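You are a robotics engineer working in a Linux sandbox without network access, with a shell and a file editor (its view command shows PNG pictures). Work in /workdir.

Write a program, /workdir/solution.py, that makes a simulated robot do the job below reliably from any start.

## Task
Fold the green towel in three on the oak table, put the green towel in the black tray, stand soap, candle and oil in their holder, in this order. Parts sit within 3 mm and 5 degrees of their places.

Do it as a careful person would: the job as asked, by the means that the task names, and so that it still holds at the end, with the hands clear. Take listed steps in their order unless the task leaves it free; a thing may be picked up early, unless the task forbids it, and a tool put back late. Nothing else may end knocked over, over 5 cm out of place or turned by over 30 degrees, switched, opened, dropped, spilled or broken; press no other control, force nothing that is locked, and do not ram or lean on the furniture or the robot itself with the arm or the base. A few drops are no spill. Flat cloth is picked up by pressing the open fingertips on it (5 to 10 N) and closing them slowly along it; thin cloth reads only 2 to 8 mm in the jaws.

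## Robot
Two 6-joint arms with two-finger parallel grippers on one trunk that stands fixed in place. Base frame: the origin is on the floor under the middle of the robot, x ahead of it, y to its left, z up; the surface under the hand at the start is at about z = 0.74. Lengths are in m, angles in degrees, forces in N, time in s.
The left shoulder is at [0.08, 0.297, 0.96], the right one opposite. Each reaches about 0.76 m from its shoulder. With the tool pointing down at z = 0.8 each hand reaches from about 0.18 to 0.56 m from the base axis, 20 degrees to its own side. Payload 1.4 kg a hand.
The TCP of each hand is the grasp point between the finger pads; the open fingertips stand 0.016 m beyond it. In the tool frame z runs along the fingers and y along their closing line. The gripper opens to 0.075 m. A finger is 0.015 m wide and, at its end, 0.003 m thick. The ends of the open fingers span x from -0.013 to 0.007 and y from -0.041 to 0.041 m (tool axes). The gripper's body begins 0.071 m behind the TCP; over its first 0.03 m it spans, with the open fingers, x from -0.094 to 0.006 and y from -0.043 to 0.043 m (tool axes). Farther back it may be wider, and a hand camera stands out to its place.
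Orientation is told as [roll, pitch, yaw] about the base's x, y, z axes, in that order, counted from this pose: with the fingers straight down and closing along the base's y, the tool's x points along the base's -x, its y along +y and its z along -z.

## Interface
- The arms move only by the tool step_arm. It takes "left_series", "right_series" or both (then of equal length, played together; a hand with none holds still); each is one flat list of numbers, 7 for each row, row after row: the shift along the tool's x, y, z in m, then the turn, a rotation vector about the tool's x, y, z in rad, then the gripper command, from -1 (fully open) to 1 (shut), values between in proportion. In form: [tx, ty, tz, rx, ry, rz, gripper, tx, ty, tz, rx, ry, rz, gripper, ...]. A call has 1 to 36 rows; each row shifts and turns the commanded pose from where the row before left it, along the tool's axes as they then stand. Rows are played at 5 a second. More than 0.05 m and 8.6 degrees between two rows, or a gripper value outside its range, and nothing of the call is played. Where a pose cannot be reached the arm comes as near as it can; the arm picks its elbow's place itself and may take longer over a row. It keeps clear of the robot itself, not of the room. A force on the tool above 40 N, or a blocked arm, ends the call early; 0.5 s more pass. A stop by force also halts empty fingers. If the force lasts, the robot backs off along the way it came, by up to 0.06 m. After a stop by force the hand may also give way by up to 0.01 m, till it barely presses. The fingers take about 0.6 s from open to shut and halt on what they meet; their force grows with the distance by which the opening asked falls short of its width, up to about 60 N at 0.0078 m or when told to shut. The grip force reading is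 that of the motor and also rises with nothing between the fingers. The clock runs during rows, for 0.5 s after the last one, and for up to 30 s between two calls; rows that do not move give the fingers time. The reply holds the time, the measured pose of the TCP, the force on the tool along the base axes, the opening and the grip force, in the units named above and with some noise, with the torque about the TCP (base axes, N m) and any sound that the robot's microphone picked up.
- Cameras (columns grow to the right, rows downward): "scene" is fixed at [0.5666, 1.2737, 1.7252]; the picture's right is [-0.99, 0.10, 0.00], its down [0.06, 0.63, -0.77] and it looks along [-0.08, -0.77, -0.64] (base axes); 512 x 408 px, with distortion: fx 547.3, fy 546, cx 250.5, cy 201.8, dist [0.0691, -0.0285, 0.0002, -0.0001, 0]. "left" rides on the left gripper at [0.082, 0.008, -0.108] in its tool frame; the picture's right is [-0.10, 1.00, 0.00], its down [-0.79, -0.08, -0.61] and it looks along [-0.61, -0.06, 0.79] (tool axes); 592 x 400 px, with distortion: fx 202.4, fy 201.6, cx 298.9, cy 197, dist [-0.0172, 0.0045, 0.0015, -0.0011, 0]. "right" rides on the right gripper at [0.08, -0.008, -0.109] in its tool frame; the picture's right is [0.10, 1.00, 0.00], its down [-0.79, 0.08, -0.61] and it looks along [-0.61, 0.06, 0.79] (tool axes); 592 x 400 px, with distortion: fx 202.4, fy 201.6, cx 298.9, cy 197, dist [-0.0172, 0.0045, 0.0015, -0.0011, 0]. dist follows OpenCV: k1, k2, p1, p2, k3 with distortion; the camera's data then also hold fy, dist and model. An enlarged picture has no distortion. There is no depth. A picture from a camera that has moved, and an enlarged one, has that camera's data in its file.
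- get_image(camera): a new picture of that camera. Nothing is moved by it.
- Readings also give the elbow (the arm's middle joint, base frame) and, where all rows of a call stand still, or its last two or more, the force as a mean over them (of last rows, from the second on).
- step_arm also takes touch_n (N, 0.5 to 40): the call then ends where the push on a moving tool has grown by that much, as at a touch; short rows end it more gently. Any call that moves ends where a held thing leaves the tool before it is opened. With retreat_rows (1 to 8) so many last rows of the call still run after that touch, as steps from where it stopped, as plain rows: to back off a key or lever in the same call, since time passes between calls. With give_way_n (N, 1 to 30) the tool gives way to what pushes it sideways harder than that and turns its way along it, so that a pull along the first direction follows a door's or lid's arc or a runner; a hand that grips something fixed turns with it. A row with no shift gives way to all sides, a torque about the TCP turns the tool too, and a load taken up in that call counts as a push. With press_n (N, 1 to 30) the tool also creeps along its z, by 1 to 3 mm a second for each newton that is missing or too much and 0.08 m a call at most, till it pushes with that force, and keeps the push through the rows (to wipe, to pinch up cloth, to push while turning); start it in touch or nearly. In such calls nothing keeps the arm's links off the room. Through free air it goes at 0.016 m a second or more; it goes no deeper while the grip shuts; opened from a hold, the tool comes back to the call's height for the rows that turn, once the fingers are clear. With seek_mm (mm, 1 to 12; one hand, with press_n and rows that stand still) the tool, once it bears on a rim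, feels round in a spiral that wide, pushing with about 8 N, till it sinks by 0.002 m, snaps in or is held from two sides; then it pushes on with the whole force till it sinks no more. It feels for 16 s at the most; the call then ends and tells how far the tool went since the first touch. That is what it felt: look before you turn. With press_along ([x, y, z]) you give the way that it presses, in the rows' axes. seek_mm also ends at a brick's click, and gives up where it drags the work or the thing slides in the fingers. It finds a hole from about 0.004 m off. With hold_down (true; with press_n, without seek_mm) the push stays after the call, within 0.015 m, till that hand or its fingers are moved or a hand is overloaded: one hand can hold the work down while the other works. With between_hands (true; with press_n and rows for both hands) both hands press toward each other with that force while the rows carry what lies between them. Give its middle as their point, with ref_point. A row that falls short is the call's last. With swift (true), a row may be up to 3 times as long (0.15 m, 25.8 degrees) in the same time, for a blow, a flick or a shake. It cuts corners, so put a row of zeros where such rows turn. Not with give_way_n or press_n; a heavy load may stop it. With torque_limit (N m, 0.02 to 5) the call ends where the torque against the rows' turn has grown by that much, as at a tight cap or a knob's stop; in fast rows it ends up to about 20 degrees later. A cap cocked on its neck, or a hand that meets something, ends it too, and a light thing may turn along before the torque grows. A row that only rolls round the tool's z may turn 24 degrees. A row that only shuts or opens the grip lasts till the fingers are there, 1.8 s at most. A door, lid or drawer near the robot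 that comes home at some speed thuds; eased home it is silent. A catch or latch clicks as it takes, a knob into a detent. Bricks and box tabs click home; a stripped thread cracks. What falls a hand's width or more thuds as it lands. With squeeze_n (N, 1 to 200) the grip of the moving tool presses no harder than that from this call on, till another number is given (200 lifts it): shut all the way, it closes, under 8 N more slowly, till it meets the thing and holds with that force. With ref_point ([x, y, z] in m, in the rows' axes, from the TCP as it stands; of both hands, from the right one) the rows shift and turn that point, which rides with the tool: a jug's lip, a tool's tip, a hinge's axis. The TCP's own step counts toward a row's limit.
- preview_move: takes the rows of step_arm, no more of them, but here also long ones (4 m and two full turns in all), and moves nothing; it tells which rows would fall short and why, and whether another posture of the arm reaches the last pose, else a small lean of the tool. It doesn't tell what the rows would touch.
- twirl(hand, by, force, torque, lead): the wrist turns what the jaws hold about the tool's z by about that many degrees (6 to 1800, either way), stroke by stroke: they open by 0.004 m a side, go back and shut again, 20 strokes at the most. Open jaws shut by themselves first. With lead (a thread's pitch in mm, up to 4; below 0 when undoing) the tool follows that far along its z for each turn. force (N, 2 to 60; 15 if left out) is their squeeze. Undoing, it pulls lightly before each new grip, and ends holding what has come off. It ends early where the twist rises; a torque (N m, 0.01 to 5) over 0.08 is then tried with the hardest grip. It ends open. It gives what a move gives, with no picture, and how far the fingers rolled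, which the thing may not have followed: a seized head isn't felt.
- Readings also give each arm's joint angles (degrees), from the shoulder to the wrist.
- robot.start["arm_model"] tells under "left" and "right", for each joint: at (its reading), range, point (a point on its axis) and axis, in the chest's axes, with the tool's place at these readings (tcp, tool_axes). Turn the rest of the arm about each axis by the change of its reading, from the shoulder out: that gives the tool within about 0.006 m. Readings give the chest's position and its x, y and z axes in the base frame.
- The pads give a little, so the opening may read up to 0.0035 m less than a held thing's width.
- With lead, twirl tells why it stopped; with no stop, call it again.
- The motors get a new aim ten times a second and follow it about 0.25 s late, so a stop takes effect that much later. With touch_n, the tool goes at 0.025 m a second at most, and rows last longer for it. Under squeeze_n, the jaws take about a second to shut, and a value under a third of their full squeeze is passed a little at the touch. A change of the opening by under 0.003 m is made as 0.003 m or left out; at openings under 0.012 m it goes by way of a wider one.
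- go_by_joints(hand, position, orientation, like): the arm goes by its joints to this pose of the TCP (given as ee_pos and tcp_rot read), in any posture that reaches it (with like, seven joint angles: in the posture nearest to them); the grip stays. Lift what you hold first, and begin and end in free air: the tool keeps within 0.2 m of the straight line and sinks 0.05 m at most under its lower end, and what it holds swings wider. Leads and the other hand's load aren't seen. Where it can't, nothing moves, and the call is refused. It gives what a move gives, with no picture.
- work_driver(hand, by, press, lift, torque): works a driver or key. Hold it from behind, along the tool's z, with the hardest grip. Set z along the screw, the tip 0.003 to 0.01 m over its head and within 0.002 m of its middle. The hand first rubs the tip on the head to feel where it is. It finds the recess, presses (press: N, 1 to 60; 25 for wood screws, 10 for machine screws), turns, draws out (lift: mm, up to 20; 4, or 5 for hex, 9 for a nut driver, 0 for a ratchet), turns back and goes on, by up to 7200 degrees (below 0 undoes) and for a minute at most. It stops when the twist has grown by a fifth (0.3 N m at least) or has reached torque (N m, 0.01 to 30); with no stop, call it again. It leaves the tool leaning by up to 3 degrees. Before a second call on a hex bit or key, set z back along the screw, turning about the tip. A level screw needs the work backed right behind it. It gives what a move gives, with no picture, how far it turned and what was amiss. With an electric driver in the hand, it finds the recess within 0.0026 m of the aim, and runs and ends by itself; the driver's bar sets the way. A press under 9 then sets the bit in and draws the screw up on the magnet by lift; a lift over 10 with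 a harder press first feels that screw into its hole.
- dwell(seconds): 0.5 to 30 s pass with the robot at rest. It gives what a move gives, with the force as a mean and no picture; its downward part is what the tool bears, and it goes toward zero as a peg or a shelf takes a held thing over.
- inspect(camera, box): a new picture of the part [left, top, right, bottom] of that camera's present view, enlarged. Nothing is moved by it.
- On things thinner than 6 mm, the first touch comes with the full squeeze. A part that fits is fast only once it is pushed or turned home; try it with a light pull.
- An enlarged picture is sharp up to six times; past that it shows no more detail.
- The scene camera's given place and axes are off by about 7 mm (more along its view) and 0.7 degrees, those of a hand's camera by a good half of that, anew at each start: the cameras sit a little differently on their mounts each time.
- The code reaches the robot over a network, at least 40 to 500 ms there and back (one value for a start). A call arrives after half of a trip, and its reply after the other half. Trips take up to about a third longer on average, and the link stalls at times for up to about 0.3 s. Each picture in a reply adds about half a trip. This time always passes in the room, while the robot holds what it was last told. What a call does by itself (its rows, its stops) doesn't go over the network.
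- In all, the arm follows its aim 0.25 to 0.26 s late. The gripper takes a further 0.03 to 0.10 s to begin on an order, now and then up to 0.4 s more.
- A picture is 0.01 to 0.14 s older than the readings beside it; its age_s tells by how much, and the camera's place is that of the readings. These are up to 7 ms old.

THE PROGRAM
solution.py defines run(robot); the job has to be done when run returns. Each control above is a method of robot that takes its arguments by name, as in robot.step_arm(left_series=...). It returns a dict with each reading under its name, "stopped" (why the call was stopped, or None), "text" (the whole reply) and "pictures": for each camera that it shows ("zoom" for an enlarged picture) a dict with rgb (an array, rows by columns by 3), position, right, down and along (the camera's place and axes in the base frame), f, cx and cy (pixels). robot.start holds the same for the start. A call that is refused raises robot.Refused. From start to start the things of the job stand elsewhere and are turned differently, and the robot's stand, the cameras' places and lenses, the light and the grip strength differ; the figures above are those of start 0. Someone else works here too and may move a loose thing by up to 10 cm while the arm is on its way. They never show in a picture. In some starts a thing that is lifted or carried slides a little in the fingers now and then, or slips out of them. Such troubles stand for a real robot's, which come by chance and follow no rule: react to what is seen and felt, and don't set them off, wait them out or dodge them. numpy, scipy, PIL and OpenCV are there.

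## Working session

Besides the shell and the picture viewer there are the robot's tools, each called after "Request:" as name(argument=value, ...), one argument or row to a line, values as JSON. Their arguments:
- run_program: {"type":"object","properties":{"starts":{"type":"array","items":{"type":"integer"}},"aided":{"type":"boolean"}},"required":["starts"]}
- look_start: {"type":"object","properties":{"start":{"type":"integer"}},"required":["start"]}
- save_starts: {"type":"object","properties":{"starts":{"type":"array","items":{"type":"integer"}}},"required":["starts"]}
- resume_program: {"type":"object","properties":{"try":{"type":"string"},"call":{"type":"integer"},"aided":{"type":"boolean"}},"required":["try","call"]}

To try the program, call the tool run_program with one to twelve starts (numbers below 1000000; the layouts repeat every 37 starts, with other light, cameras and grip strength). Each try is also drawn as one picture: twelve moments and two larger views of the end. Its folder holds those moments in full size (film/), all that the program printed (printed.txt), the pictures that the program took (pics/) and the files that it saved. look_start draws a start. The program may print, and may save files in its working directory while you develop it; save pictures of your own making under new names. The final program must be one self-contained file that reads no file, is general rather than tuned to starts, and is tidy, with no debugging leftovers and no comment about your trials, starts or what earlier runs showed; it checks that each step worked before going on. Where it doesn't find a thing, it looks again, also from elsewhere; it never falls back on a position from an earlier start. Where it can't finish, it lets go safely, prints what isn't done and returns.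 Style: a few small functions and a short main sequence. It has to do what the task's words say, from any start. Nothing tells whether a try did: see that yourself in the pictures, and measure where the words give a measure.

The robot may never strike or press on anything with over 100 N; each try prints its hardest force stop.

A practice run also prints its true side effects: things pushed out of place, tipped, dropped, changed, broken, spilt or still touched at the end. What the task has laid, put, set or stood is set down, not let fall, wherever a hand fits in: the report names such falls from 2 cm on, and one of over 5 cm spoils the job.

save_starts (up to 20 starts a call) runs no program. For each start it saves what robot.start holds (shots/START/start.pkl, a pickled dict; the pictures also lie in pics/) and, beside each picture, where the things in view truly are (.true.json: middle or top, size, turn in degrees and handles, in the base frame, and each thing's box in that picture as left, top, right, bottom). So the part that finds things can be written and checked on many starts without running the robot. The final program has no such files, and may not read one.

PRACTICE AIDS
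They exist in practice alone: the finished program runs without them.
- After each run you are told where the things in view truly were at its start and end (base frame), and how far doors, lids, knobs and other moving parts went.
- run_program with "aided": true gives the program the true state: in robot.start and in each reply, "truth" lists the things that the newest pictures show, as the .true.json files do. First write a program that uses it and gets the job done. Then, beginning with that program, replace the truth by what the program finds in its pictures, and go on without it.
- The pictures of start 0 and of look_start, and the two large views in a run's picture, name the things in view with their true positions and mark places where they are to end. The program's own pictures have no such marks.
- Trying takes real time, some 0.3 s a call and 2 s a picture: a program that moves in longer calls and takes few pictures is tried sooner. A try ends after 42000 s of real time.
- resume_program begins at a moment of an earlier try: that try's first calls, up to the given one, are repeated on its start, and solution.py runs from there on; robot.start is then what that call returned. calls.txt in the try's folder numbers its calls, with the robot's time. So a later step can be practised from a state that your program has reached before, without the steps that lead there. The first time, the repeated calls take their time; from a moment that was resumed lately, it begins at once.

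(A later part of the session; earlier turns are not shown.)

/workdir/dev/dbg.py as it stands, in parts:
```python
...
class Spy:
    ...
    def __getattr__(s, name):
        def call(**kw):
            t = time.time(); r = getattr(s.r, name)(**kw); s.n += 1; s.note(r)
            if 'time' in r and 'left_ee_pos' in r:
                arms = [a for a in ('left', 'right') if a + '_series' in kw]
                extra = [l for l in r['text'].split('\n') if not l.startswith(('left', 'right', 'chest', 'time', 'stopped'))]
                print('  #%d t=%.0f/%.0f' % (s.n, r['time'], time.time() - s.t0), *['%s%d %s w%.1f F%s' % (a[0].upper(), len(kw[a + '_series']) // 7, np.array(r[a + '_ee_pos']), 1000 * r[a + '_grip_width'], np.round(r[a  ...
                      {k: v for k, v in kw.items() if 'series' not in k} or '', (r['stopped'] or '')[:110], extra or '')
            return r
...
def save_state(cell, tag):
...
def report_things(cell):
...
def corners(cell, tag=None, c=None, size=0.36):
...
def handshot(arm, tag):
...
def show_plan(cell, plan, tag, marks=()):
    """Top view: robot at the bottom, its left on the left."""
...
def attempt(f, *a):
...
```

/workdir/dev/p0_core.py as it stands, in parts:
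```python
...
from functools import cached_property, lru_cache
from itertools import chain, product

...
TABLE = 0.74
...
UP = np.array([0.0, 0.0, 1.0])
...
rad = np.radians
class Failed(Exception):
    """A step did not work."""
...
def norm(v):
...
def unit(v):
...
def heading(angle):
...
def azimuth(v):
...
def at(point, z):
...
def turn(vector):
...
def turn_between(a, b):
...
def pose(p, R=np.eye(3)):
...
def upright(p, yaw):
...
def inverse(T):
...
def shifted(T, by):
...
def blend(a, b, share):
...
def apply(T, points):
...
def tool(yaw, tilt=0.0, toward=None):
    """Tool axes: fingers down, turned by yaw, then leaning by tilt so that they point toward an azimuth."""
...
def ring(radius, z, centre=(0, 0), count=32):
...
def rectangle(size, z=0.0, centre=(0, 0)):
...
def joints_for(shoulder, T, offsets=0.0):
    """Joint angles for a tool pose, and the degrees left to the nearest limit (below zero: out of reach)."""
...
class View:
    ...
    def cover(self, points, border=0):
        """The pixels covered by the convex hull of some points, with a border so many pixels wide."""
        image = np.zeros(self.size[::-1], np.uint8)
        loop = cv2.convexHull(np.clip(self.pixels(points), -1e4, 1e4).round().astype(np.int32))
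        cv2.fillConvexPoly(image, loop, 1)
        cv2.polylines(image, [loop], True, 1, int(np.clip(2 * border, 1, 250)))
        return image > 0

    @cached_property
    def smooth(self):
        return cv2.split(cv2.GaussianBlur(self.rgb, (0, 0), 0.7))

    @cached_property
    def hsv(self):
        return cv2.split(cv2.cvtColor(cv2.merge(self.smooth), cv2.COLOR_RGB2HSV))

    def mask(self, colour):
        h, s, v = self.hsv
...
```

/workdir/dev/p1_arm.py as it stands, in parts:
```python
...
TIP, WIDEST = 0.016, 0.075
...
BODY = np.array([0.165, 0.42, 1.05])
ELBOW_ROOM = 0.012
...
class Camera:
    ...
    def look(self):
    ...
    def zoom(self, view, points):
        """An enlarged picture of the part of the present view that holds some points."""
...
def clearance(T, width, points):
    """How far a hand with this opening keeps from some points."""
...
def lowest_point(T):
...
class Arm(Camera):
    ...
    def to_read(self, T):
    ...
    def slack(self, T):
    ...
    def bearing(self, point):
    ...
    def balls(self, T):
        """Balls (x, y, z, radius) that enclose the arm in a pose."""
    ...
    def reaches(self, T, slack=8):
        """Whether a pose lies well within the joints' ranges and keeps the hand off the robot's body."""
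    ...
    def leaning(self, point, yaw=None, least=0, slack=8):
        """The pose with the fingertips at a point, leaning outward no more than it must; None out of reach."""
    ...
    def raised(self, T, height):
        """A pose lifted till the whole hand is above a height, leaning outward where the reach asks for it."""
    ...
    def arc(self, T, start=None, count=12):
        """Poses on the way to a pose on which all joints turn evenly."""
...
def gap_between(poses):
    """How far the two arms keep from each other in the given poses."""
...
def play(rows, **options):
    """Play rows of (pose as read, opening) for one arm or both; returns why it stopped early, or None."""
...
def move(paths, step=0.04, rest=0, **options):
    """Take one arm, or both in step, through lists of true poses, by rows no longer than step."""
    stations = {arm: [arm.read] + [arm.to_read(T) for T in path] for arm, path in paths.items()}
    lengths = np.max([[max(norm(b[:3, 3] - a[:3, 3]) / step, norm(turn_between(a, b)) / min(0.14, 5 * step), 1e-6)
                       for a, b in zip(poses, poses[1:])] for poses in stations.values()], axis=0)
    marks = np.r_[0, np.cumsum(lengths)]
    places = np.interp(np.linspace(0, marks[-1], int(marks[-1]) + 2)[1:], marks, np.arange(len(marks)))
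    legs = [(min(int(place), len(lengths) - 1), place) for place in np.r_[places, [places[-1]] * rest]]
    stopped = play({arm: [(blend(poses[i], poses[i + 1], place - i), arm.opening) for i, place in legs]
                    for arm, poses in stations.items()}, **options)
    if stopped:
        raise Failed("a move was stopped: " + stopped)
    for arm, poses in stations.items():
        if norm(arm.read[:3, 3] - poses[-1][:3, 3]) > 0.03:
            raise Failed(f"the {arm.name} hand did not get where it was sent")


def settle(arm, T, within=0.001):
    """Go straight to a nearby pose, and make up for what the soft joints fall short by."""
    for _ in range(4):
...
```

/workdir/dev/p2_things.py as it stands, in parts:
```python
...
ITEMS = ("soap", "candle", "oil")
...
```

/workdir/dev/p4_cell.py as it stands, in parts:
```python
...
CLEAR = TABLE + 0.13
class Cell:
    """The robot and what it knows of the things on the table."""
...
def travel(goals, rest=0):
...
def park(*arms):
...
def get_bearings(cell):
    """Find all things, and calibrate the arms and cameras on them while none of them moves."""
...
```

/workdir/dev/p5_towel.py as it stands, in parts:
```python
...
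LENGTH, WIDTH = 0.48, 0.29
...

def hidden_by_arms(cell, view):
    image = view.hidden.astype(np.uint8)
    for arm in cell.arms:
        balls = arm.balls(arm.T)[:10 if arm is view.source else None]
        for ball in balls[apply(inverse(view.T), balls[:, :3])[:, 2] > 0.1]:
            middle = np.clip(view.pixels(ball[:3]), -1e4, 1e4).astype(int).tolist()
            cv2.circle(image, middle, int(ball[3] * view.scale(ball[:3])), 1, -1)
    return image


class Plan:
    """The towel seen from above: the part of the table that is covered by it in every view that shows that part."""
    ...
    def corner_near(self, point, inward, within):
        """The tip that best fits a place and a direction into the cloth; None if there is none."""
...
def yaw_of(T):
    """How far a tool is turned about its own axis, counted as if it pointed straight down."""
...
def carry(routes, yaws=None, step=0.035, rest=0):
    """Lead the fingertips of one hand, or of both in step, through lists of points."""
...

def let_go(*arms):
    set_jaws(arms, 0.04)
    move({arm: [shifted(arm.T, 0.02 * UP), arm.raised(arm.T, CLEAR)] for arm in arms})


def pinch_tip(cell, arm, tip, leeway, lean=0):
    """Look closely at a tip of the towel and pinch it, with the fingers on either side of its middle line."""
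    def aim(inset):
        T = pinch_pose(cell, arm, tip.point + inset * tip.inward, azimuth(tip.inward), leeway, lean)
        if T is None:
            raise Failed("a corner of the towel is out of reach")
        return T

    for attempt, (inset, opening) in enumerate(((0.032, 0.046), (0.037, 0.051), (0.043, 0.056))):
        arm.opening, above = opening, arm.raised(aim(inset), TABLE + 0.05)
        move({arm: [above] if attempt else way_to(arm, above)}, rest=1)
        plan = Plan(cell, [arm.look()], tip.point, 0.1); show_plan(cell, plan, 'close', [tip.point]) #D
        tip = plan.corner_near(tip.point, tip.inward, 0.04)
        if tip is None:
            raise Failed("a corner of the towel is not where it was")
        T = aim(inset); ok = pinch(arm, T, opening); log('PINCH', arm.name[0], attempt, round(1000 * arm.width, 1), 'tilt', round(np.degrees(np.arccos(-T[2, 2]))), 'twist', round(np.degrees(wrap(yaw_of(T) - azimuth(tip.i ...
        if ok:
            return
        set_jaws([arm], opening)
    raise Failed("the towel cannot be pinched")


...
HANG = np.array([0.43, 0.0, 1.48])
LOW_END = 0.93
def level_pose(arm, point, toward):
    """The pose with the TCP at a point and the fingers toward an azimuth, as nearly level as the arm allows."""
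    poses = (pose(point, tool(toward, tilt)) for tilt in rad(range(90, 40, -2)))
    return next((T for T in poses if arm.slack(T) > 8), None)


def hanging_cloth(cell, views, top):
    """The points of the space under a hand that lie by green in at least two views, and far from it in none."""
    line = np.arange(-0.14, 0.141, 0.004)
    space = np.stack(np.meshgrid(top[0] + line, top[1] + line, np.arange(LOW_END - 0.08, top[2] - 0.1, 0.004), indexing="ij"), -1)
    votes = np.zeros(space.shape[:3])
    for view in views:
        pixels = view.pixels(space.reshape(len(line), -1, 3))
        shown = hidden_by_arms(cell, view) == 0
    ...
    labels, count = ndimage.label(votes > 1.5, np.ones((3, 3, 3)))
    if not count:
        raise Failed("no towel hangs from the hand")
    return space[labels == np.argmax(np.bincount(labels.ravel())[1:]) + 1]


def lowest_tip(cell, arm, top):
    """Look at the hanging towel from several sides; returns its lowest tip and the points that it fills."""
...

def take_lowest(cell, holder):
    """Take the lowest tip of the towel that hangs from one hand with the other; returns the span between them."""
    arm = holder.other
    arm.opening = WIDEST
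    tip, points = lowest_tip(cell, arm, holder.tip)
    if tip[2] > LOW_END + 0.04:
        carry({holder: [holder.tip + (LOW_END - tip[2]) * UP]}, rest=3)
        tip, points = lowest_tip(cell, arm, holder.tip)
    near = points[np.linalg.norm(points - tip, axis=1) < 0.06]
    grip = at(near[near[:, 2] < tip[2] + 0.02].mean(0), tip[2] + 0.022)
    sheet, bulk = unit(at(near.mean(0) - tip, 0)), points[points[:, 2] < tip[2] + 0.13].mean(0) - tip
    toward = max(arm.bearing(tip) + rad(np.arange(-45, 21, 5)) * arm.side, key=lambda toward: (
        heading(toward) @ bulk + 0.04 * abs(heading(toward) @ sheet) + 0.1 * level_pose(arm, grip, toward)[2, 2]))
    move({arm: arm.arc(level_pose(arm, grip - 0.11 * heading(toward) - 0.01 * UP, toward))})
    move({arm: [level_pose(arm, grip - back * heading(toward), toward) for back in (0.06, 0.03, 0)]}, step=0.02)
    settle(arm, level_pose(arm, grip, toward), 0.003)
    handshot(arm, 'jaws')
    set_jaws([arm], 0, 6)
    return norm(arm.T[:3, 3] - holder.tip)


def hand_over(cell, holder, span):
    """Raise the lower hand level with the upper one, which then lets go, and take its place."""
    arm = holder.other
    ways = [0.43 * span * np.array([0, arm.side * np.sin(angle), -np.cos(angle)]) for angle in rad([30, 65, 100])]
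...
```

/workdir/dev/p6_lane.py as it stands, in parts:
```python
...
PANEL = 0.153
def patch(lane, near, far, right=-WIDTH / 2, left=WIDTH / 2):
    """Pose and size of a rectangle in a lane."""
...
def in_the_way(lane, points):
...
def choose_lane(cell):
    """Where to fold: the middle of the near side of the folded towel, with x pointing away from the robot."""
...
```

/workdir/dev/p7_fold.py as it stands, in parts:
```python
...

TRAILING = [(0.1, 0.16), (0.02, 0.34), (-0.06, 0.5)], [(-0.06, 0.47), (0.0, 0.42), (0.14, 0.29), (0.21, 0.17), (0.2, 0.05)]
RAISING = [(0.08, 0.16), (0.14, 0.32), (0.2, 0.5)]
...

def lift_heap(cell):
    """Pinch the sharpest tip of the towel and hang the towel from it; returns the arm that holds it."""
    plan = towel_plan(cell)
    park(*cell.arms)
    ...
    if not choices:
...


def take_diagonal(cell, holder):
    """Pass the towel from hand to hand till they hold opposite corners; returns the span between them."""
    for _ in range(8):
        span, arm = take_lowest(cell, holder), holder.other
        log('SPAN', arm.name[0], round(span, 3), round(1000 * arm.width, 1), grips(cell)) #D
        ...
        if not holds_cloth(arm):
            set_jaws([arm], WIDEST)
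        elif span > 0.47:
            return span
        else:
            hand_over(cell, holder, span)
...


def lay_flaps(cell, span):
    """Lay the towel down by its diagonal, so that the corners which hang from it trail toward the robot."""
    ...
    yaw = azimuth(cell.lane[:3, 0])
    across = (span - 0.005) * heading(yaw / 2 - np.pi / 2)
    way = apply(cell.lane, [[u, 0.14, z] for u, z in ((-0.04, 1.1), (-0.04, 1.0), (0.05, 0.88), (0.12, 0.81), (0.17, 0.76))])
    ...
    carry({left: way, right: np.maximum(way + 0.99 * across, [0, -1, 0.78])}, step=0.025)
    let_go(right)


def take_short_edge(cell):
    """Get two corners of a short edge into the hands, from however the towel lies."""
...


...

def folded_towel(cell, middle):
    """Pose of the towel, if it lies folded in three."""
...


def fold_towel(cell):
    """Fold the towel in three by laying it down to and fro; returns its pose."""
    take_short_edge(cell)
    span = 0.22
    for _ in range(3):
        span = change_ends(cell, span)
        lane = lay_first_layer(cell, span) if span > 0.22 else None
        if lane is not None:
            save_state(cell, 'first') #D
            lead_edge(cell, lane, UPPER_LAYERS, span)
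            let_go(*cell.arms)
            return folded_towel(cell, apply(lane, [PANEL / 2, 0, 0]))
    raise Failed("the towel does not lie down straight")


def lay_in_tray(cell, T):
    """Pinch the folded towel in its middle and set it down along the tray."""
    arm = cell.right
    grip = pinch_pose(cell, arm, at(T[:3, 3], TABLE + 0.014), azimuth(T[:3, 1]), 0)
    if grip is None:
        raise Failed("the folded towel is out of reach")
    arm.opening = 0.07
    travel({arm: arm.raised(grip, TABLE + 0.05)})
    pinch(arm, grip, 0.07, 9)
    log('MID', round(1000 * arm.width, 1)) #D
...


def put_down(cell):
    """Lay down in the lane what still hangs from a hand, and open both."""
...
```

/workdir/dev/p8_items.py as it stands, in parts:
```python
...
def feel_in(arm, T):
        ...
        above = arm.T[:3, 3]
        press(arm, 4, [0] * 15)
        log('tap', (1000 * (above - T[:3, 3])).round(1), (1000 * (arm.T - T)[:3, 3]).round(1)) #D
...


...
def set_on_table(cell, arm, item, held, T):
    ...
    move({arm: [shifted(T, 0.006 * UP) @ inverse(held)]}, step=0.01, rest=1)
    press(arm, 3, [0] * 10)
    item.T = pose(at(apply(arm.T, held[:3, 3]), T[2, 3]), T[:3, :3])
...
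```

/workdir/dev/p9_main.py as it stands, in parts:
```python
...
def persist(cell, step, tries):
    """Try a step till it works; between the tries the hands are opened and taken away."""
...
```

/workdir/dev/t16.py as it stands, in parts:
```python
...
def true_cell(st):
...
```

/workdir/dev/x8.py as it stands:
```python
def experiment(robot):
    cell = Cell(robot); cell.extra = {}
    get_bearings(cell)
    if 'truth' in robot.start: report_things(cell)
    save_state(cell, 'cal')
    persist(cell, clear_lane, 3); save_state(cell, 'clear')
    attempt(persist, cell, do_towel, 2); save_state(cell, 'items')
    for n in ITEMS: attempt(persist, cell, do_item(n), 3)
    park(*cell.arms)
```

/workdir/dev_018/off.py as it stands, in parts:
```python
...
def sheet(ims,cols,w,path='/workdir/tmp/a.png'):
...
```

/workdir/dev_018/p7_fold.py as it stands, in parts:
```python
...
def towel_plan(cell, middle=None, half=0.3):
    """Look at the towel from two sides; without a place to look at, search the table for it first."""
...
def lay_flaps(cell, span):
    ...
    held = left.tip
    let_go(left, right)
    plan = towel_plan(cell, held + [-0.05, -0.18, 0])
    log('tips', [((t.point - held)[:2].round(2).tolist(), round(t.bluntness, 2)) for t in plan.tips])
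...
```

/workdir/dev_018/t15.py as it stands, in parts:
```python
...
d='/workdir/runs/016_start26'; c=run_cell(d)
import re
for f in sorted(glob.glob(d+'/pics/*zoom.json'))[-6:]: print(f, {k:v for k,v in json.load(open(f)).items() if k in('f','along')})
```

View /workdir/tmp/a.png

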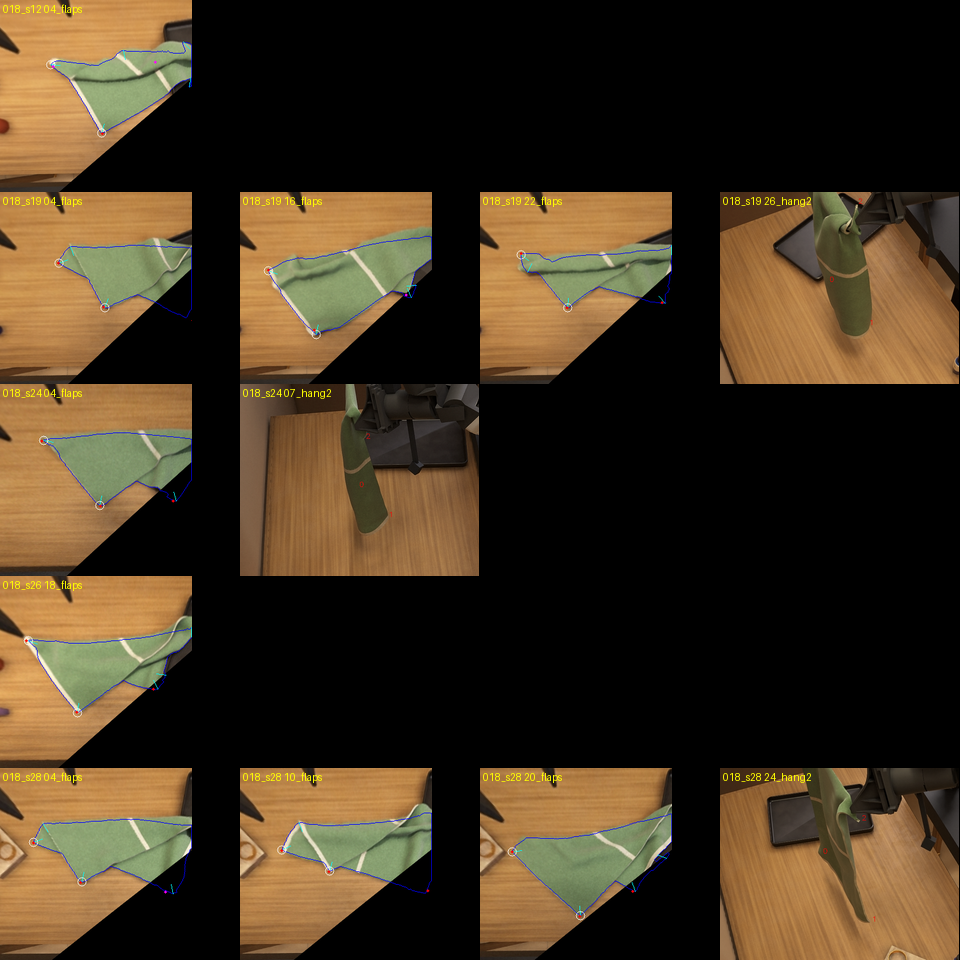

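```bash
cd /workdir && grep -h -E "SPAN" runs/020_start*/log.txt | tr '\n' ';'; python dev/show.py 020_start0,020_start4,020_start13 'jaws' 280 6; cat dev/t20.py
```

```text
SPAN l 0.539 0.0 l:c2@31 r:c0@27;SPAN l 0.501 0.0 l:c2@91 r:c0@27;SPAN l 0.536 3.2 l:c2@28 r:c0@27;SPAN l 0.369 2.7 l:c1@68 r:c3@41;SPAN r 0.418 0.0 l:c1@65 r:c3@137;SPAN r 0.373 4.1 l:c1@66 r:c3@24;SPAN l 0.324 3.5 l:c1@40 r:c3@24;SPAN r 0.476 0.0 l:c1@39 r:c3@80;SPAN r 0.477 0.0 l:c1@39 r:c3@81;SPAN r 0.478 0.0 l:c1@39 r:c3@85;SPAN r 0.476 0.0 l:c1@39 r:c3@80;SPAN l 0.519 4.2 l:c0@54 r:c2@31;SPAN l 0.534 0.0 l:c2@35 r:c0@28;SPAN l 0.543 3.2 l:c2@32 r:c0@28;SPAN l 0.506 3.6 l:c2@23 r:c0@33;SPAN l 0.483 3.2 l:c2@21 r:c0@36;SPAN l 0.551 3.2 l:c2@38 r:c0@13;SPAN l 0.528 3.7 l:c2@31 r:c0@18;SPAN l 0.494 3.6 l:c2@29 r:c0@27;SPAN l 0.533 3.9 l:c2@47 r:c0@25;SPAN l 0.497 3.4 l:c2@28 r:c0@32;(1680, 672)
__name__='x'
exec(open('/workdir/dev/t16.py').read())
W={}
def note(k,v): W[k]=min(W.get(k,(9e9,))[0:2],(round(float(v),3),TAG[0]))
TAG=['']
def move(paths,step=0.04,rest=0,**o):
    n=len(next(iter(paths.values())))
    for i in range(n):
        P={a:(paths[a][i] if a in paths else a.T) for a in C.arms}
        note('gap',gap_between(P))
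        for a in paths:
            h=a.balls(P[a])[10:]; note('slack',a.slack(P[a])); note('body',(np.linalg.norm(np.maximum(np.abs(h[:,:3])-BODY,0),axis=1)-h[:,3]).min())
            note('obst',clearance(P[a],0.0,OB))
    for a in paths: a.read=a.to_read(paths[a][-1])
def set_jaws(*a,**k): pass
def holds_cloth(a): return True
def pin(c,arm,p,inward,lee,lean):
    T=pinch_pose(c,arm,p+0.032*unit(inward),azimuth(inward),lee,lean)
    if T is None: raise Failed('no pinch')
    travel({arm:arm.raised(T,TABLE+0.05)}); move({arm:[T,shifted(T,0.02*UP)]})
    return '%d/%d'%(np.degrees(np.arccos(-T[2,2]))+.5,np.degrees(wrap(yaw_of(T)-azimuth(inward),np.pi)))
for st in range(37):
    C,tr=true_cell(st); c=C; c.lane=lane=choose_lane(c); W.clear(); L,R=c.arms; out=[]; ax=lane[:3,:3]
    for n in ITEMS:
        if in_the_way(lane,c.things[n].middle): c.things[n].T=upright([0.4,0.8,TABLE],0)
    OB=c.obstacles(c.tray)
    for a in c.arms: a.look=lambda:None
    try:
        h=c.arms[st%2]; o=h.other; sp=(0.3,0.42)[st//2%2]
        TAG[0]='over'; h.read=h.to_read(h.leaning(at(HANG,0.95+sp))); o.read=o.to_read(level_pose(o,at(HANG,0.95),o.bearing(HANG))); hand_over(c,h,sp)
        TAG[0]='flaps'; h.read=h.to_read(level_pose(h,at(HANG,0.95),h.bearing(HANG))); lay_flaps(c,0.52)
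        TAG[0]='B'; park(R); look_down(R,L.tip+ax@[-0.16,-0.18,0]); out.append(pin(c,R,at(L.tip+ax@[-0.18,-0.14,0],0.744),ax@[1,-0.1,0],45,8))
        TAG[0]='trail0'; lead_edge(c,lane,TRAILING[0],0.22); TAG[0]='trail1'; lead_edge(c,lane,TRAILING[1],0.22); let_go(L,R); park(L,R)
        TAG[0]='CD'
        for a in c.arms: out.append(pin(c,a,apply(lane,[-0.04,a.side*0.145,0.744]),ax@[1,-a.side,0],30,16))
        for TAG[0],w in (('raise',RAISING),('first',FIRST_LAYER),('upper',UPPER_LAYERS)): lead_edge(c,lane,w,0.24)
        TAG[0]='end'; let_go(L,R); park(L,R)
        TAG[0]='mid'; out.append(pin(c,R,apply(lane,[0.05,0,0.754]),ax@[1,0,0],0,0))
    except Failed as e: out.append('FAIL %s %s'%(TAG[0],e))
    print(st,lane[:2,3].round(2),round(np.degrees(azimuth(ax[:,0]))),*out,{k:v for k,v in W.items() if v[0]<{'gap':0.008,'slack':2,'body':0,'obst':0.015}[k]})
```

View /workdir/tmp/a.png

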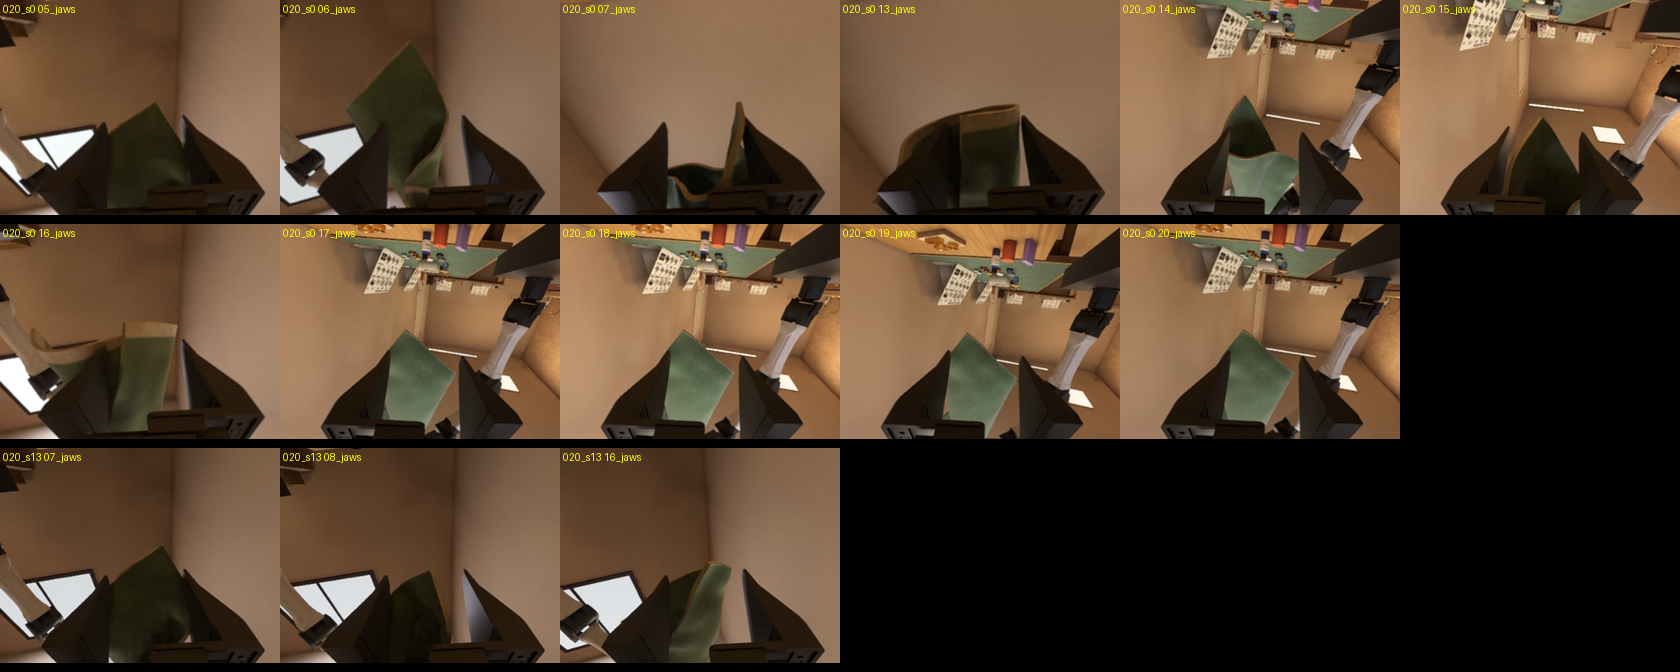

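```bash
cd /workdir && cp -r dev dev_020
python - <<'EOF'
import re
def sub(path, old, new, count=1):
    s=open(path).read(); assert old in s, (path, old[:60]); open(path,'w').write(s.replace(old,new,count))
def redef(path, name, new):
    s=open(path).read(); m=re.search(r'^def %s\(.*?(?=^\S|\Z)'%name, s, re.S|re.M)
    m=re.search(r'^def %s\(.*?\n(?=\n\n|\Z)'%name, s, re.S|re.M); assert m,name
    open(path,'w').write(s[:m.start()]+new.strip('\n')+'\n'+s[m.end():] if new else s[:m.start()]+s[m.end()+2:])
open('dev/ed.py','w').write('''import re
def sub(path, old, new, count=1):
    path='/workdir/dev/'+path+'.py'
    s=open(path).read(); assert old in s, (path, old[:60]); open(path,'w').write(s.replace(old,new,count))
def redef(path, name, new):
    path='/workdir/dev/'+path+'.py'
    s=open(path).read(); m=re.search(r'^def %s\\(.*?\\n(?=\\n\\n|\\Z)'%name, s, re.S|re.M); assert m,name
    open(path,'w').write(s[:m.start()]+new.strip('\\n')+'\\n'+s[m.end():] if new else s[:m.start()]+s[m.end()+2:])
''')
EOF
cd dev && python - <<'EOF'
from ed import *
sub('p1_arm','''    for arm, poses in stations.items():
        if norm(arm.read[:3, 3] - poses[-1][:3, 3]) > 0.03:
            raise Failed(f"the {arm.name} hand did not get where it was sent")
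''','''    for arm, poses in stations.items():
        if 0.03 < norm(arm.read[:3, 3] - poses[-1][:3, 3]) < 0.09:
            log('OFF', arm.name, (1000 * (arm.read - poses[-1])[:3, 3]).round()) #D
            play({arm: [(blend(arm.read, poses[-1], share), arm.opening) for share in np.linspace(0, 1, 9)[1:]]})
        if norm(arm.read[:3, 3] - poses[-1][:3, 3]) > 0.03:
            raise Failed(f"the {arm.name} hand did not get where it was sent")
''')
redef('p1_arm','press','''
def press(arms, force, openings):
    """Let hands sink straight down till they bear on something with a force, while the jaws take some openings."""
    rows = {arm: [(arm.read @ pose([0.0006 * (i % 2 == 0), 0, 0]), value) for i, value in enumerate(openings)] for arm in arms}
    return play(rows, press_n=force, press_along=[float(v) for v in -unit(sum(arm.T[2, :3] for arm in arms))])
''')
sub('p8_items','press(arm, 4,','press([arm], 4,'); sub('p8_items','press(arm, 3,','press([arm], 3,')
sub('p5_towel','''    @cached_property
    def box(self):''','''    def edge_near(self, place):
        """The longest straight piece of outline, from left to right, about where a pose is whose x leads into the cloth."""
        knots = cv2.approxPolyDP(self.loop, 1.5, True)[:, 0]
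        knots = [int(np.argmin(np.abs(self.loop - knot).sum(1))) for knot in knots]
        choices = [(0.0, None)]
        for i, j in permutations(knots, 2):
            piece = np.roll(self.outline, -i, 0)[:(j - i) % len(self.outline) + 1][::-1]
            frame, length = edge_frame(piece[0], piece[-1]), norm(piece[0] - piece[-1])
            local = apply(inverse(frame), piece)
            if frame[:3, 0] @ place[:3, 0] > 0.75 and length < WIDTH + 0.03 and np.ptp(local[:, 0]) < 0.018:
                choices.append((length - 1.5 * np.ptp(local[:, 0]) - max(norm((frame - place)[:2, 3]) - 0.08, 0), piece))
        return max(choices, key=lambda entry: entry[0])[1]

    @cached_property
    def box(self):''')
sub('p0_core','import chain, product','import chain, permutations, product')
sub('p5_towel','''def hidden_by_arms(''','''def edge_frame(left, right):
    """The upright pose midway between two points whose y points to the left one."""
    return upright((left + right) / 2, azimuth(left - right) - np.pi / 2)


def hidden_by_arms(''')
redef('p5_towel','pinch','''
def pinch(poses, opening, force=7):
    """Press the open fingertips on the cloth and close them slowly along it; returns whether cloth comes up."""
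    for arm in poses:
        arm.opening = opening
    move({arm: [shifted(T, 0.025 * UP), shifted(T, 0.007 * UP)] for arm, T in poses.items()}, step=0.015, rest=1)
    press(poses, force, [opening] * 5 + list(np.linspace(opening, 0, 10)[1:]) + [0, 0])
    play({arm: [(shifted(arm.read, rise * UP), 0) for rise in (0, 0.008, 0.016, 0.02, 0.02)] for arm in poses})
    return all(holds_cloth(arm) for arm in poses)
''')
redef('p5_towel','let_go','''
def let_go(*arms):
    set_jaws(arms, 0.05, 6)
    move({arm: [shifted(arm.T, 0.02 * UP), arm.raised(arm.T, CLEAR)] for arm in arms})
''')
sub('p5_towel','''        tip = plan.corner_near(tip.point, tip.inward, 0.04)
        if tip is None:
            raise Failed("a corner of the towel is not where it was")
        T = aim(inset); ok = pinch(arm, T, opening);''','''        tip = plan.corner_near(tip.point, tip.inward, 0.04) or tip
        T = aim(inset); ok = pinch({arm: T}, opening);''')
sub('p5_towel','''    return next((T for T in poses if arm.slack(T) > 8), None)''','''    return next((T for T in poses if arm.slack(T) > 8 and lowest_point(T) > TABLE + 0.1), None)''')
sub('p5_towel','''    if not count:
        raise Failed("no towel hangs from the hand")
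    return space[labels == np.argmax(np.bincount(labels.ravel())[1:]) + 1]''','''    return space[labels == np.argmax(np.bincount(labels.ravel())[1:]) + 1] if count else np.array([top - 0.35 * UP])''')
redef('p5_towel','take_lowest','''
def take_lowest(cell, holder):
    """Take the lowest tip of the towel that hangs from one hand with the other; returns the span between them."""
    arm = holder.other
    arm.opening = WIDEST
    tip, points = lowest_tip(cell, arm, holder.tip)
    while tip[2] > LOW_END + 0.04:
        if holder.tip[2] < LOW_END + 0.27:
            raise Failed("no tip of the towel hangs down")
        carry({holder: [holder.tip - min(tip[2] - LOW_END, holder.tip[2] - LOW_END - 0.25) * UP]}, rest=3)
        tip, points = lowest_tip(cell, arm, holder.tip)
    near = points[np.linalg.norm(points - tip, axis=1) < 0.06]
    grip = at(near[near[:, 2] < tip[2] + 0.025].mean(0), tip[2] + 0.03)
    bulk = unit(at(points[points[:, 2] < tip[2] + 0.1].mean(0) - tip, 0))
    toward = max(arm.bearing(tip) + rad(np.arange(-45, 21, 5)) * arm.side, key=lambda toward: (
        abs(heading(toward + np.pi / 2) @ bulk) + 0.5 * heading(toward) @ bulk + level_pose(arm, grip, toward)[2, 2]))
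    ahead = heading(toward)
    move({arm: arm.arc(level_pose(arm, grip - 0.11 * ahead - 0.045 * UP, toward))})
    move({arm: [level_pose(arm, grip + by, toward) for by in (-0.04 * UP, -0.02 * UP, 0)]}, step=0.02)
    settle(arm, level_pose(arm, grip, toward), 0.003)
    handshot(arm, 'jaws') #D
    set_jaws([arm], 0, 6)
    return norm(arm.T[:3, 3] - holder.tip)
''')
sub('p7_fold','''    for _ in range(8):
        span, arm''','''    for twist in rad([50, -50, 25, -25, 70, -70, 0, 0]):
        span, arm''')
sub('p7_fold','''            set_jaws([arm], WIDEST)
        elif span''','''            set_jaws([arm], WIDEST)
            move({arm: [shifted(arm.T, -0.08 * arm.T[:3, 2])]})
            carry({holder: [holder.tip]}, {holder: holder.bearing(HANG) + twist}, rest=10)
        elif span''')
sub('p7_fold','    let_go(right)\n','    let_go(left, right)\n')
sub('p7_fold','heading(yaw / 2 - np.pi / 2)','heading(yaw / 2 - rad(82))')
s=open('p7_fold.py').read()
a=s.index('def take_short_edge'); b=s.index('def folded_towel')
s=s[:a]+'''def peg_poses(cell, points):
    """Poses that close both hands across the line between two points, leaning apart till the arms are clear."""
    yaw, obstacles = azimuth(edge_frame(*points)[:3, 0]), cell.obstacles()
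    for tilt in rad(range(8, 41, 4)):
        poses = {}
        for twist, (arm, point) in product((0, 10, -10, 20, -20, 30), zip(cell.arms, points)):
            T = pose(point, tool(yaw - arm.side * rad(90 - twist), tilt)) @ pose([-0.004, 0, -TIP])
            if arm not in poses and arm.reaches(T, 5) and clearance(T, 0.056, obstacles) > 0.008:
                poses[arm] = T
        if len(poses) == 2 and gap_between(poses) > ELBOW_ROOM + 0.005:
            return poses
    raise Failed("the towel's edge is out of reach")


def take_edge(cell, edge, insets):
    """Pinch a straight edge so far from its left and right end; returns the hands' poses in the edge's frame."""
    frame = edge_frame(edge[0], edge[-1])
    along = apply(inverse(frame), edge)[:, 1]
    spots = [edge[np.argmin(np.abs(along - y))] for y in (along[0] - insets[0], along[-1] + insets[1])]
    poses = peg_poses(cell, [spot + PEG_DEPTH * frame[:3, 0] for spot in spots])
    park(*cell.arms)
    for arm in cell.arms:
        arm.opening = PEG_OPENING
        travel({arm: shifted(poses[arm], 0.04 * UP)})
    ok = pinch(poses, PEG_OPENING); log('PEG', [round(1000 * a.width, 1) for a in cell.arms], round(norm(spots[0] - spots[1]), 3), 'tilt', round(np.degrees(np.arccos(-poses[arm][2, 2]))), 'twist', [round(np.degrees(yaw_of(poses[a]) - azimuth(frame[:3, 0])) + 90 * a.side) for a in cell.arms], grips(cell)) #D
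    if not ok:
        let_go(*cell.arms)
        return None
    bar = edge_frame(*(apply(poses[arm], TIP * UP) for arm in cell.arms))
    return {arm: shifted(inverse(bar) @ T, [0, arm.side * 0.003, 0]) for arm, T in poses.items()}


def lead_edge(cell, holds, lane, way, step=0.025, rest=0):
    """Carry the edge between the hands along a lane, through pairs of distance and height."""
    def pitched(frame, pitch):
        return {arm: frame @ pose(0, turn([0, -pitch, 0])) @ hold for arm, hold in holds.items()}

    def least_pitch(frame):
        slacks = [min(6, *(arm.slack(T) for arm, T in pitched(frame, pitch).items())) for pitch in pitches]
        return pitches[np.argmax(slacks)]

    frames = [edge_frame(cell.left.tip, cell.right.tip)] + [lane @ pose([u, 0, TABLE + h]) for u, h in way]
    frames = [blend(a, b, share) for a, b in zip(frames, frames[1:]) for share in np.linspace(0, 1, 7)[1:]]
    pitches = rad(np.arange(0, 100, 2))
    stations = [pitched(frame, least_pitch(frame)) for frame in frames]
    move({arm: [poses[arm] for poses in stations] for arm in holds}, step=step, rest=rest)
    if not all(holds_cloth(arm) for arm in holds):
        raise Failed("the towel's edge slipped out of the fingers")


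def seen_edge(cell, place, tag=None):
    """Look for a straight edge of the towel at a place; returns its points from left to right, and its length."""
    plan = towel_plan(cell, apply(place, [0.04, 0, 0]))
    edge = plan.edge_near(place); show_plan(cell, plan, tag, [] if edge is None else edge[[0, -1]]) #D
    if edge is None or norm(edge[0] - edge[-1]) < 0.17:
        raise Failed("no edge of the towel lies open")
    log('EDGE', tag, (1000 * apply(inverse(cell.lane), edge[[0, -1]])[:, :2]).round().astype(int).tolist(), round(norm(edge[0] - edge[-1]), 3)) #D
    return edge, norm(edge[0] - edge[-1])


def trail_out(cell, holds, aside):
    """Hang the towel from the edge in the hands, and lay it down so that the other edge lies flat near the robot."""
    lane = cell.lane @ pose([0, aside, 0])
    lead_edge(cell, holds, lane, TRAILING[0], 0.035, rest=4)
    corners(cell, 'hang1', apply(cell.lane, [0, 0, 1.0]), 0.4); log('HANG', in_lane(cell)) #D
    lead_edge(cell, holds, lane, TRAILING[1])
    let_go(*cell.arms)


def lay_first_layer(cell, holds):
    """Lay the lower third of the hanging towel down; returns the lane that fits it, or None if it lies badly."""
    lead_edge(cell, holds, cell.lane, RAISING, 0.035, rest=4)
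    corners(cell, 'hang2', apply(cell.lane, [0.2, 0, 1.0]), 0.4); log('HANG', in_lane(cell)) #D
    lead_edge(cell, holds, cell.lane, FIRST_LAYER, rest=1)
    middle = apply(cell.lane, [PANEL, 0, TABLE])
    plan = Plan(cell, [cell.scene.zoom(cell.scene.look(), middle + ring(0.25, 0))], middle, 0.27)
    edge = plan.edge_near(cell.lane @ upright([PANEL, 0, 0], np.pi))
    show_plan(cell, plan, 'first', [] if edge is None else edge[[0, -1]]); log('FIRST', in_lane(cell)) #D
    if edge is None:
        return None
    lane = edge_frame(at(edge[-1], 0), at(edge[0], 0)) @ pose([-PANEL, 0, 0])
    log('EDGE first', (1000 * apply(inverse(cell.lane), edge[[0, -1]])[:, :2]).round().astype(int).tolist(), round(norm(edge[0] - edge[-1]), 3)) #D
    fits = abs(norm(edge[0] - edge[-1]) - WIDTH) < 0.025 and norm(turn_between(lane, cell.lane)) < 0.3
    return lane if fits and norm((lane - cell.lane)[:3, 3]) < 0.07 else None


'''+s[b:]
open('p7_fold.py','w').write(s)
redef('p7_fold','fold_towel','''
def fold_towel(cell):
    """Fold the towel in three by laying it down to and fro; returns its pose."""
    lay_flaps(cell, take_diagonal(cell, lift_heap(cell)))
    place, tag = cell.lane @ upright([0.08, 0.05, 0], rad(-48)), 'flaps'
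    for _ in range(6):
        save_state(cell, tag) #D
        edge, length = seen_edge(cell, place, tag)
        whole = tag != 'flaps' and length > WIDTH - 0.02
        insets = np.array([0.025 if whole else max(0.05, length - 0.21), 0.025])
        holds = take_edge(cell, edge, insets)
        if holds is None:
            continue
        lane = lay_first_layer(cell, holds) if whole else None
        if lane is not None:
            cell.extra.update(holds={a.name: T for a, T in holds.items()}, lane=lane); save_state(cell, 'first') #D
            lead_edge(cell, holds, lane, UPPER_LAYERS)
            corners(cell, 'last', apply(lane, [0.08, 0, TABLE]), 0.25) #D
            let_go(*cell.arms)
            return folded_towel(cell, apply(lane, [PANEL / 2, 0, 0]))
        trail_out(cell, holds, (length - WIDTH - insets[0] + insets[1]) / 2)
        place, tag = cell.lane, 'open'
    raise Failed("the towel does not lie down straight")
''')
s=open('p7_fold.py').read()
a=s.index('TRAILING ='); b=s.index('def lift_heap')
s=s[:a]+'''PEG_DEPTH, PEG_OPENING = 0.033, 0.046
TRAILING = [(0.08, 0.14), (0.04, 0.32), (-0.03, 0.48)], [(-0.03, 0.44), (0.02, 0.39), (0.25, 0.16), (0.28, 0.11), (0.2, 0.09), (0.16, 0.035)]
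RAISING = [(0.08, 0.16), (0.14, 0.32), (0.2, 0.48)]
FIRST_LAYER = [(0.2, 0.45), (0.13, 0.4), (0.0, 0.28), (-0.04, 0.25)]
UPPER_LAYERS = [(0.02, 0.24), (0.12, 0.17), (0.19, 0.09), (0.14, 0.1), (0.08, 0.06), (0.05, 0.022)]


'''+s[b:]
s=s.replace('pinch(arm, grip, 0.07, 9)','pinch({arm: grip}, 0.07, 9)')
open('p7_fold.py','w').write(s)
open('dbg.py','a').write('''def in_lane(cell):
    if 'truth' not in cell.robot.start: return ''
    k = apply(inverse(cell.lane), corners(cell)) - TABLE * UP; k = k[np.argsort(k[:, 2])]
    k = np.vstack([p[np.argsort(-p[:, 1])] for p in (k[:2], k[2:])])
    return (1000 * k).round().astype(int).tolist()
''')
sub('dbg',"if not l.startswith(('left', 'right', 'chest', 'time', 'stopped'))]","if 'short' in l or not l.startswith(('left', 'right', 'chest', 'time', 'stopped'))]")
open('x9.py','w').write('''def experiment(robot):
    cell = Cell(robot); cell.extra = {}
    get_bearings(cell)
    if 'truth' in robot.start: report_things(cell)
    save_state(cell, 'cal')
    persist(cell, clear_lane, 3); save_state(cell, 'clear')
    def step(cell, again):
        try: T = fold_towel(cell)
        except Failed:
            put_down(cell); raise
        cell.extra['pack'] = T; save_state(cell, 'pack')
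        attempt(lay_in_tray, cell, T)
    attempt(persist, cell, step, 2)
    park(*cell.arms)
''')
EOF
cat > t21.py <<'EOF'
__name__='x'
exec(open('/workdir/dev/t16.py').read())
W={}
def note(k,v): W[k]=min(W.get(k,(9e9,))[0:2],(round(float(v),3),TAG[0]))
TAG=['']
def log(*a): pass
def move(paths,step=0.04,rest=0,**o):
    n=len(next(iter(paths.values())))
    for i in range(n):
        P={a:(paths[a][i] if a in paths else a.T) for a in C.arms}
        note('gap',gap_between(P))
        for a in paths:
            h=a.balls(P[a])[10:]; note('slack',a.slack(P[a])); note('body',(np.linalg.norm(np.maximum(np.abs(h[:,:3])-BODY,0),axis=1)-h[:,3]).min())
            note('obst',clearance(P[a],0.0,OB))
            if i: note('jump',-np.degrees(np.abs(joints_for(a.shoulder,P[a])[0]-joints_for(a.shoulder,paths[a][i-1])[0]).max()))
    for a in paths: a.read=a.to_read(paths[a][-1])
def set_jaws(*a,**k): pass
def holds_cloth(a): return True
def grips(c): return ''
def pinch(poses,o):
    move({a:[T,shifted(T,0.02*UP)] for a,T in poses.items()}); out.append('%d:'%(np.degrees(np.arccos(-poses[L][2,2]))+.5)+'/'.join('%d'%round(np.degrees(yaw_of(poses[a])-azimuth(edge_frame(L.tip,R.tip)[:3,0]))+90*a.side) for a in C.arms)); return True
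for st in range(37):
    C,tr=true_cell(st); c=C; c.lane=lane=choose_lane(c); W.clear(); L,R=c.arms; out=[]; ax=lane[:3,:3]
    for n in ITEMS:
        if in_the_way(lane,c.things[n].middle): c.things[n].T=upright([0.4,0.8,TABLE],0)
    OB=c.obstacles(c.tray)
    for a in c.arms: a.look=lambda:None
    try:
        h=c.arms[st%2]; o=h.other
        TAG[0]='flaps'; h.read=h.to_read(h.leaning(HANG)); o.read=o.to_read(level_pose(o,at(HANG,0.95),o.bearing(HANG))); lay_flaps(c,0.52); A=at(L.tip,0.744)
        TAG[0]='AB'; park(L,R); e=np.linspace(A,A+0.26*heading(azimuth(ax[:,0])/2-rad(82+59)),100); holds=take_edge(c,e,(0.05,0.025))
        for TAG[0],w in (('tr0',TRAILING[0]),('tr1',TRAILING[1])): lead_edge(c,holds,lane@pose([0,-0.03,0]),w)
        let_go(L,R); park(L,R)
        TAG[0]='CD'; holds=take_edge(c,apply(lane,np.linspace([-0.03,0.145,0.744],[-0.03,-0.145,0.744],100)),(0.025,0.025))
        for TAG[0],w in (('raise',RAISING),('first',FIRST_LAYER),('upper',UPPER_LAYERS)): lead_edge(c,holds,lane,w)
        TAG[0]='end'; let_go(L,R); park(L,R)
    except Failed as e: out.append('FAIL %s %s'%(TAG[0],e))
    print(st,lane[:2,3].round(2),round(np.degrees(azimuth(ax[:,0]))),*out,{k:v for k,v in W.items() if v[0]<{'gap':0.008,'slack':2,'body':0,'obst':0.015,'jump':-45}[k]})
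EOF
python t21.py
```

```text
Traceback (most recent call last):
  File "/workdir/dev/t21.py", line 23, in <module>
    C,tr=true_cell(st); c=C; c.lane=lane=choose_lane(c); W.clear(); L,R=c.arms; out=[]; ax=lane[:3,:3]
         ~~~~~~~~~^^^^
  File "<string>", line 4, in true_cell
IndexError: list index out of range
```

```bash
cd /workdir && head -12 dev/t16.py; ls shots/0/pics; cd /workdir && python dev/t21.py
```

```text
exec(open('/workdir/dev/off.py').read())
ims=[]
def true_cell(st):
    c=fake_cell(st); f=sorted(glob.glob(f'shots/{st}/pics/*scene*.true.json'))[0]; tr=json.load(open(f)); tr=tr if isinstance(tr,list) else tr['things']
    for n,t in true_things(tr).items(): c.things[n].T=t.T
    if c.table.T is None: c.table.T=cell_table(c)
    for a in c.arms: a.read=a.to_read(a.parked())
    return c,tr
def cell_table(c):
    v=c.scene.view_of(c.robot.start['pictures']['scene'])
    return best_rectangle(v, c.table, v.mask("wood") * 0.5, rad(np.arange(-60, 61, 2)), 0.012)[1]
if __name__=='__main__':
000_left.json
000_left.png
000_left.true.json
000_right.json
000_right.png
000_right.true.json
000_scene.json
000_scene.png
000_scene.true.json
0 [0.34 0.04] 0 16:10/0 8:0/0 {}
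1 [ 0.34 -0.02] 0 16:10/0 8:0/0 {}
2 [ 0.34 -0.07] 0 16:0/0 8:0/0 {'slack': (-4.855, 'AB')}
3 [ 0.34 -0.08] 0 16:20/0 8:0/0 {}
4 [ 0.32 -0.16] 0 36:31/11 8:0/0 {'slack': (-3.142, 'tr1'), 'body': (-0.03, 'tr0'), 'obst': (0.009, 'AB'), 'jump': (-105.808, 'tr0')}
5 [ 0.32 -0.28] 0 FAIL AB the towel's edge is out of reach {}
6 [ 0.36 -0.06] 0 16:31/1 8:0/0 {'slack': (-2.846, 'AB')}
7 [ 0.34 -0.02] 0 16:10/0 8:0/0 {}
8 [ 0.38 -0.09] 5 40:30/0 8:0/0 {'slack': (-0.298, 'AB')}
9 [ 0.37 -0.04] 0 16:31/1 8:0/0 {'slack': (-1.816, 'AB')}
10 [ 0.33 -0.15] 0 FAIL AB the towel's edge is out of reach {}
11 [ 0.34 -0.06] 0 16:0/0 8:0/0 {}
12 [ 0.34 -0.02] 0 16:10/0 8:0/0 {}
13 [ 0.34 -0.02] 0 16:10/0 8:0/0 {}
14 [ 0.32 -0.23] 0 FAIL AB the towel's edge is out of reach {}
15 [ 0.34 -0.04] 0 16:0/0 8:0/0 {}
16 [ 0.34 -0.02] 0 16:10/0 8:0/0 {}
17 [ 0.34 -0.09] 0 16:31/1 8:0/0 {'slack': (1.28, 'AB')}
18 [ 0.33 -0.29] 5 FAIL AB the towel's edge is out of reach {}
19 [ 0.34 -0.01] 0 16:10/0 8:0/0 {}
20 [ 0.36 -0.04] -10 FAIL AB the towel's edge is out of reach {}
21 [0.34 0.11] 0 16:20/0 8:0/0 {}
22 [ 0.34 -0.08] 0 16:20/0 8:0/0 {}
23 [ 0.32 -0.31] 0 FAIL AB the towel's edge is out of reach {}
24 [ 0.34 -0.02] 0 16:10/0 8:0/0 {}
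25 [ 0.33 -0.15] 0 36:31/1 8:0/0 {'slack': (-2.173, 'AB'), 'obst': (0.012, 'AB'), 'jump': (-49.083, 'tr1')}
26 [ 0.34 -0.02] 0 16:10/0 8:0/0 {}
27 [ 0.33 -0.13] 0 28:31/1 8:0/0 {'slack': (1.228, 'AB')}
28 [ 0.34 -0.07] 0 16:0/0 8:0/0 {'slack': (-4.855, 'AB')}
29 [0.33 0.16] 0 16:31/1 8:0/0 {}
30 [ 0.33 -0.11] 0 16:31/1 8:0/0 {'slack': (-6.354, 'AB')}
31 [0.34 0.02] 0 16:10/0 8:0/0 {}
32 [ 0.34 -0.02] 0 16:10/0 8:0/0 {}
33 [ 0.34 -0.07] 0 16:0/0 8:0/0 {'slack': (-4.855, 'AB')}
34 [ 0.33 -0.24] 0 FAIL AB the towel's edge is out of reach {}
35 [ 0.34 -0.07] 0 16:0/0 8:0/0 {'slack': (-4.855, 'AB')}
36 [ 0.33 -0.05] 0 16:0/0 8:0/0 {}
```

```bash
cd /workdir && cat > dev/t22.py <<'EOF'
__name__='x'
exec(open('/workdir/dev/t16.py').read())
ims=[]
for st in (4,5,10,14,18,20,23,25,34,8,27,29):
    c,tr=true_cell(st); lane=choose_lane(c)
    im=np.full((300,420,3),255,np.uint8); px=lambda p:np.array([210-300*(np.asarray(p)[...,1]+0.1),290-300*np.asarray(p)[...,0]]).T.round().astype(np.int32)
    for t,col in ((c.table,(200,160,90)),(c.tray,(0,0,0)),(c.holder,(120,120,120)))+tuple((c.things[n],(255,0,0)) for n in ITEMS):
        cv2.polylines(im,[cv2.convexHull(px(t.points))],True,col,1)
    P,s=patch(lane,0,PANEL); cv2.polylines(im,[px(apply(P,rectangle(s)))],True,(0,160,0),1)
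    for a in c.arms: cv2.circle(im,tuple(px(a.shoulder).tolist()),int(300*0.54),(0,0,255),1)
    cv2.putText(im,str(st),(5,20),0,0.6,(0,0,0)); ims.append(im)
sheet(ims,4,420)
EOF
python dev/t22.py
```

```text
(no output)
```

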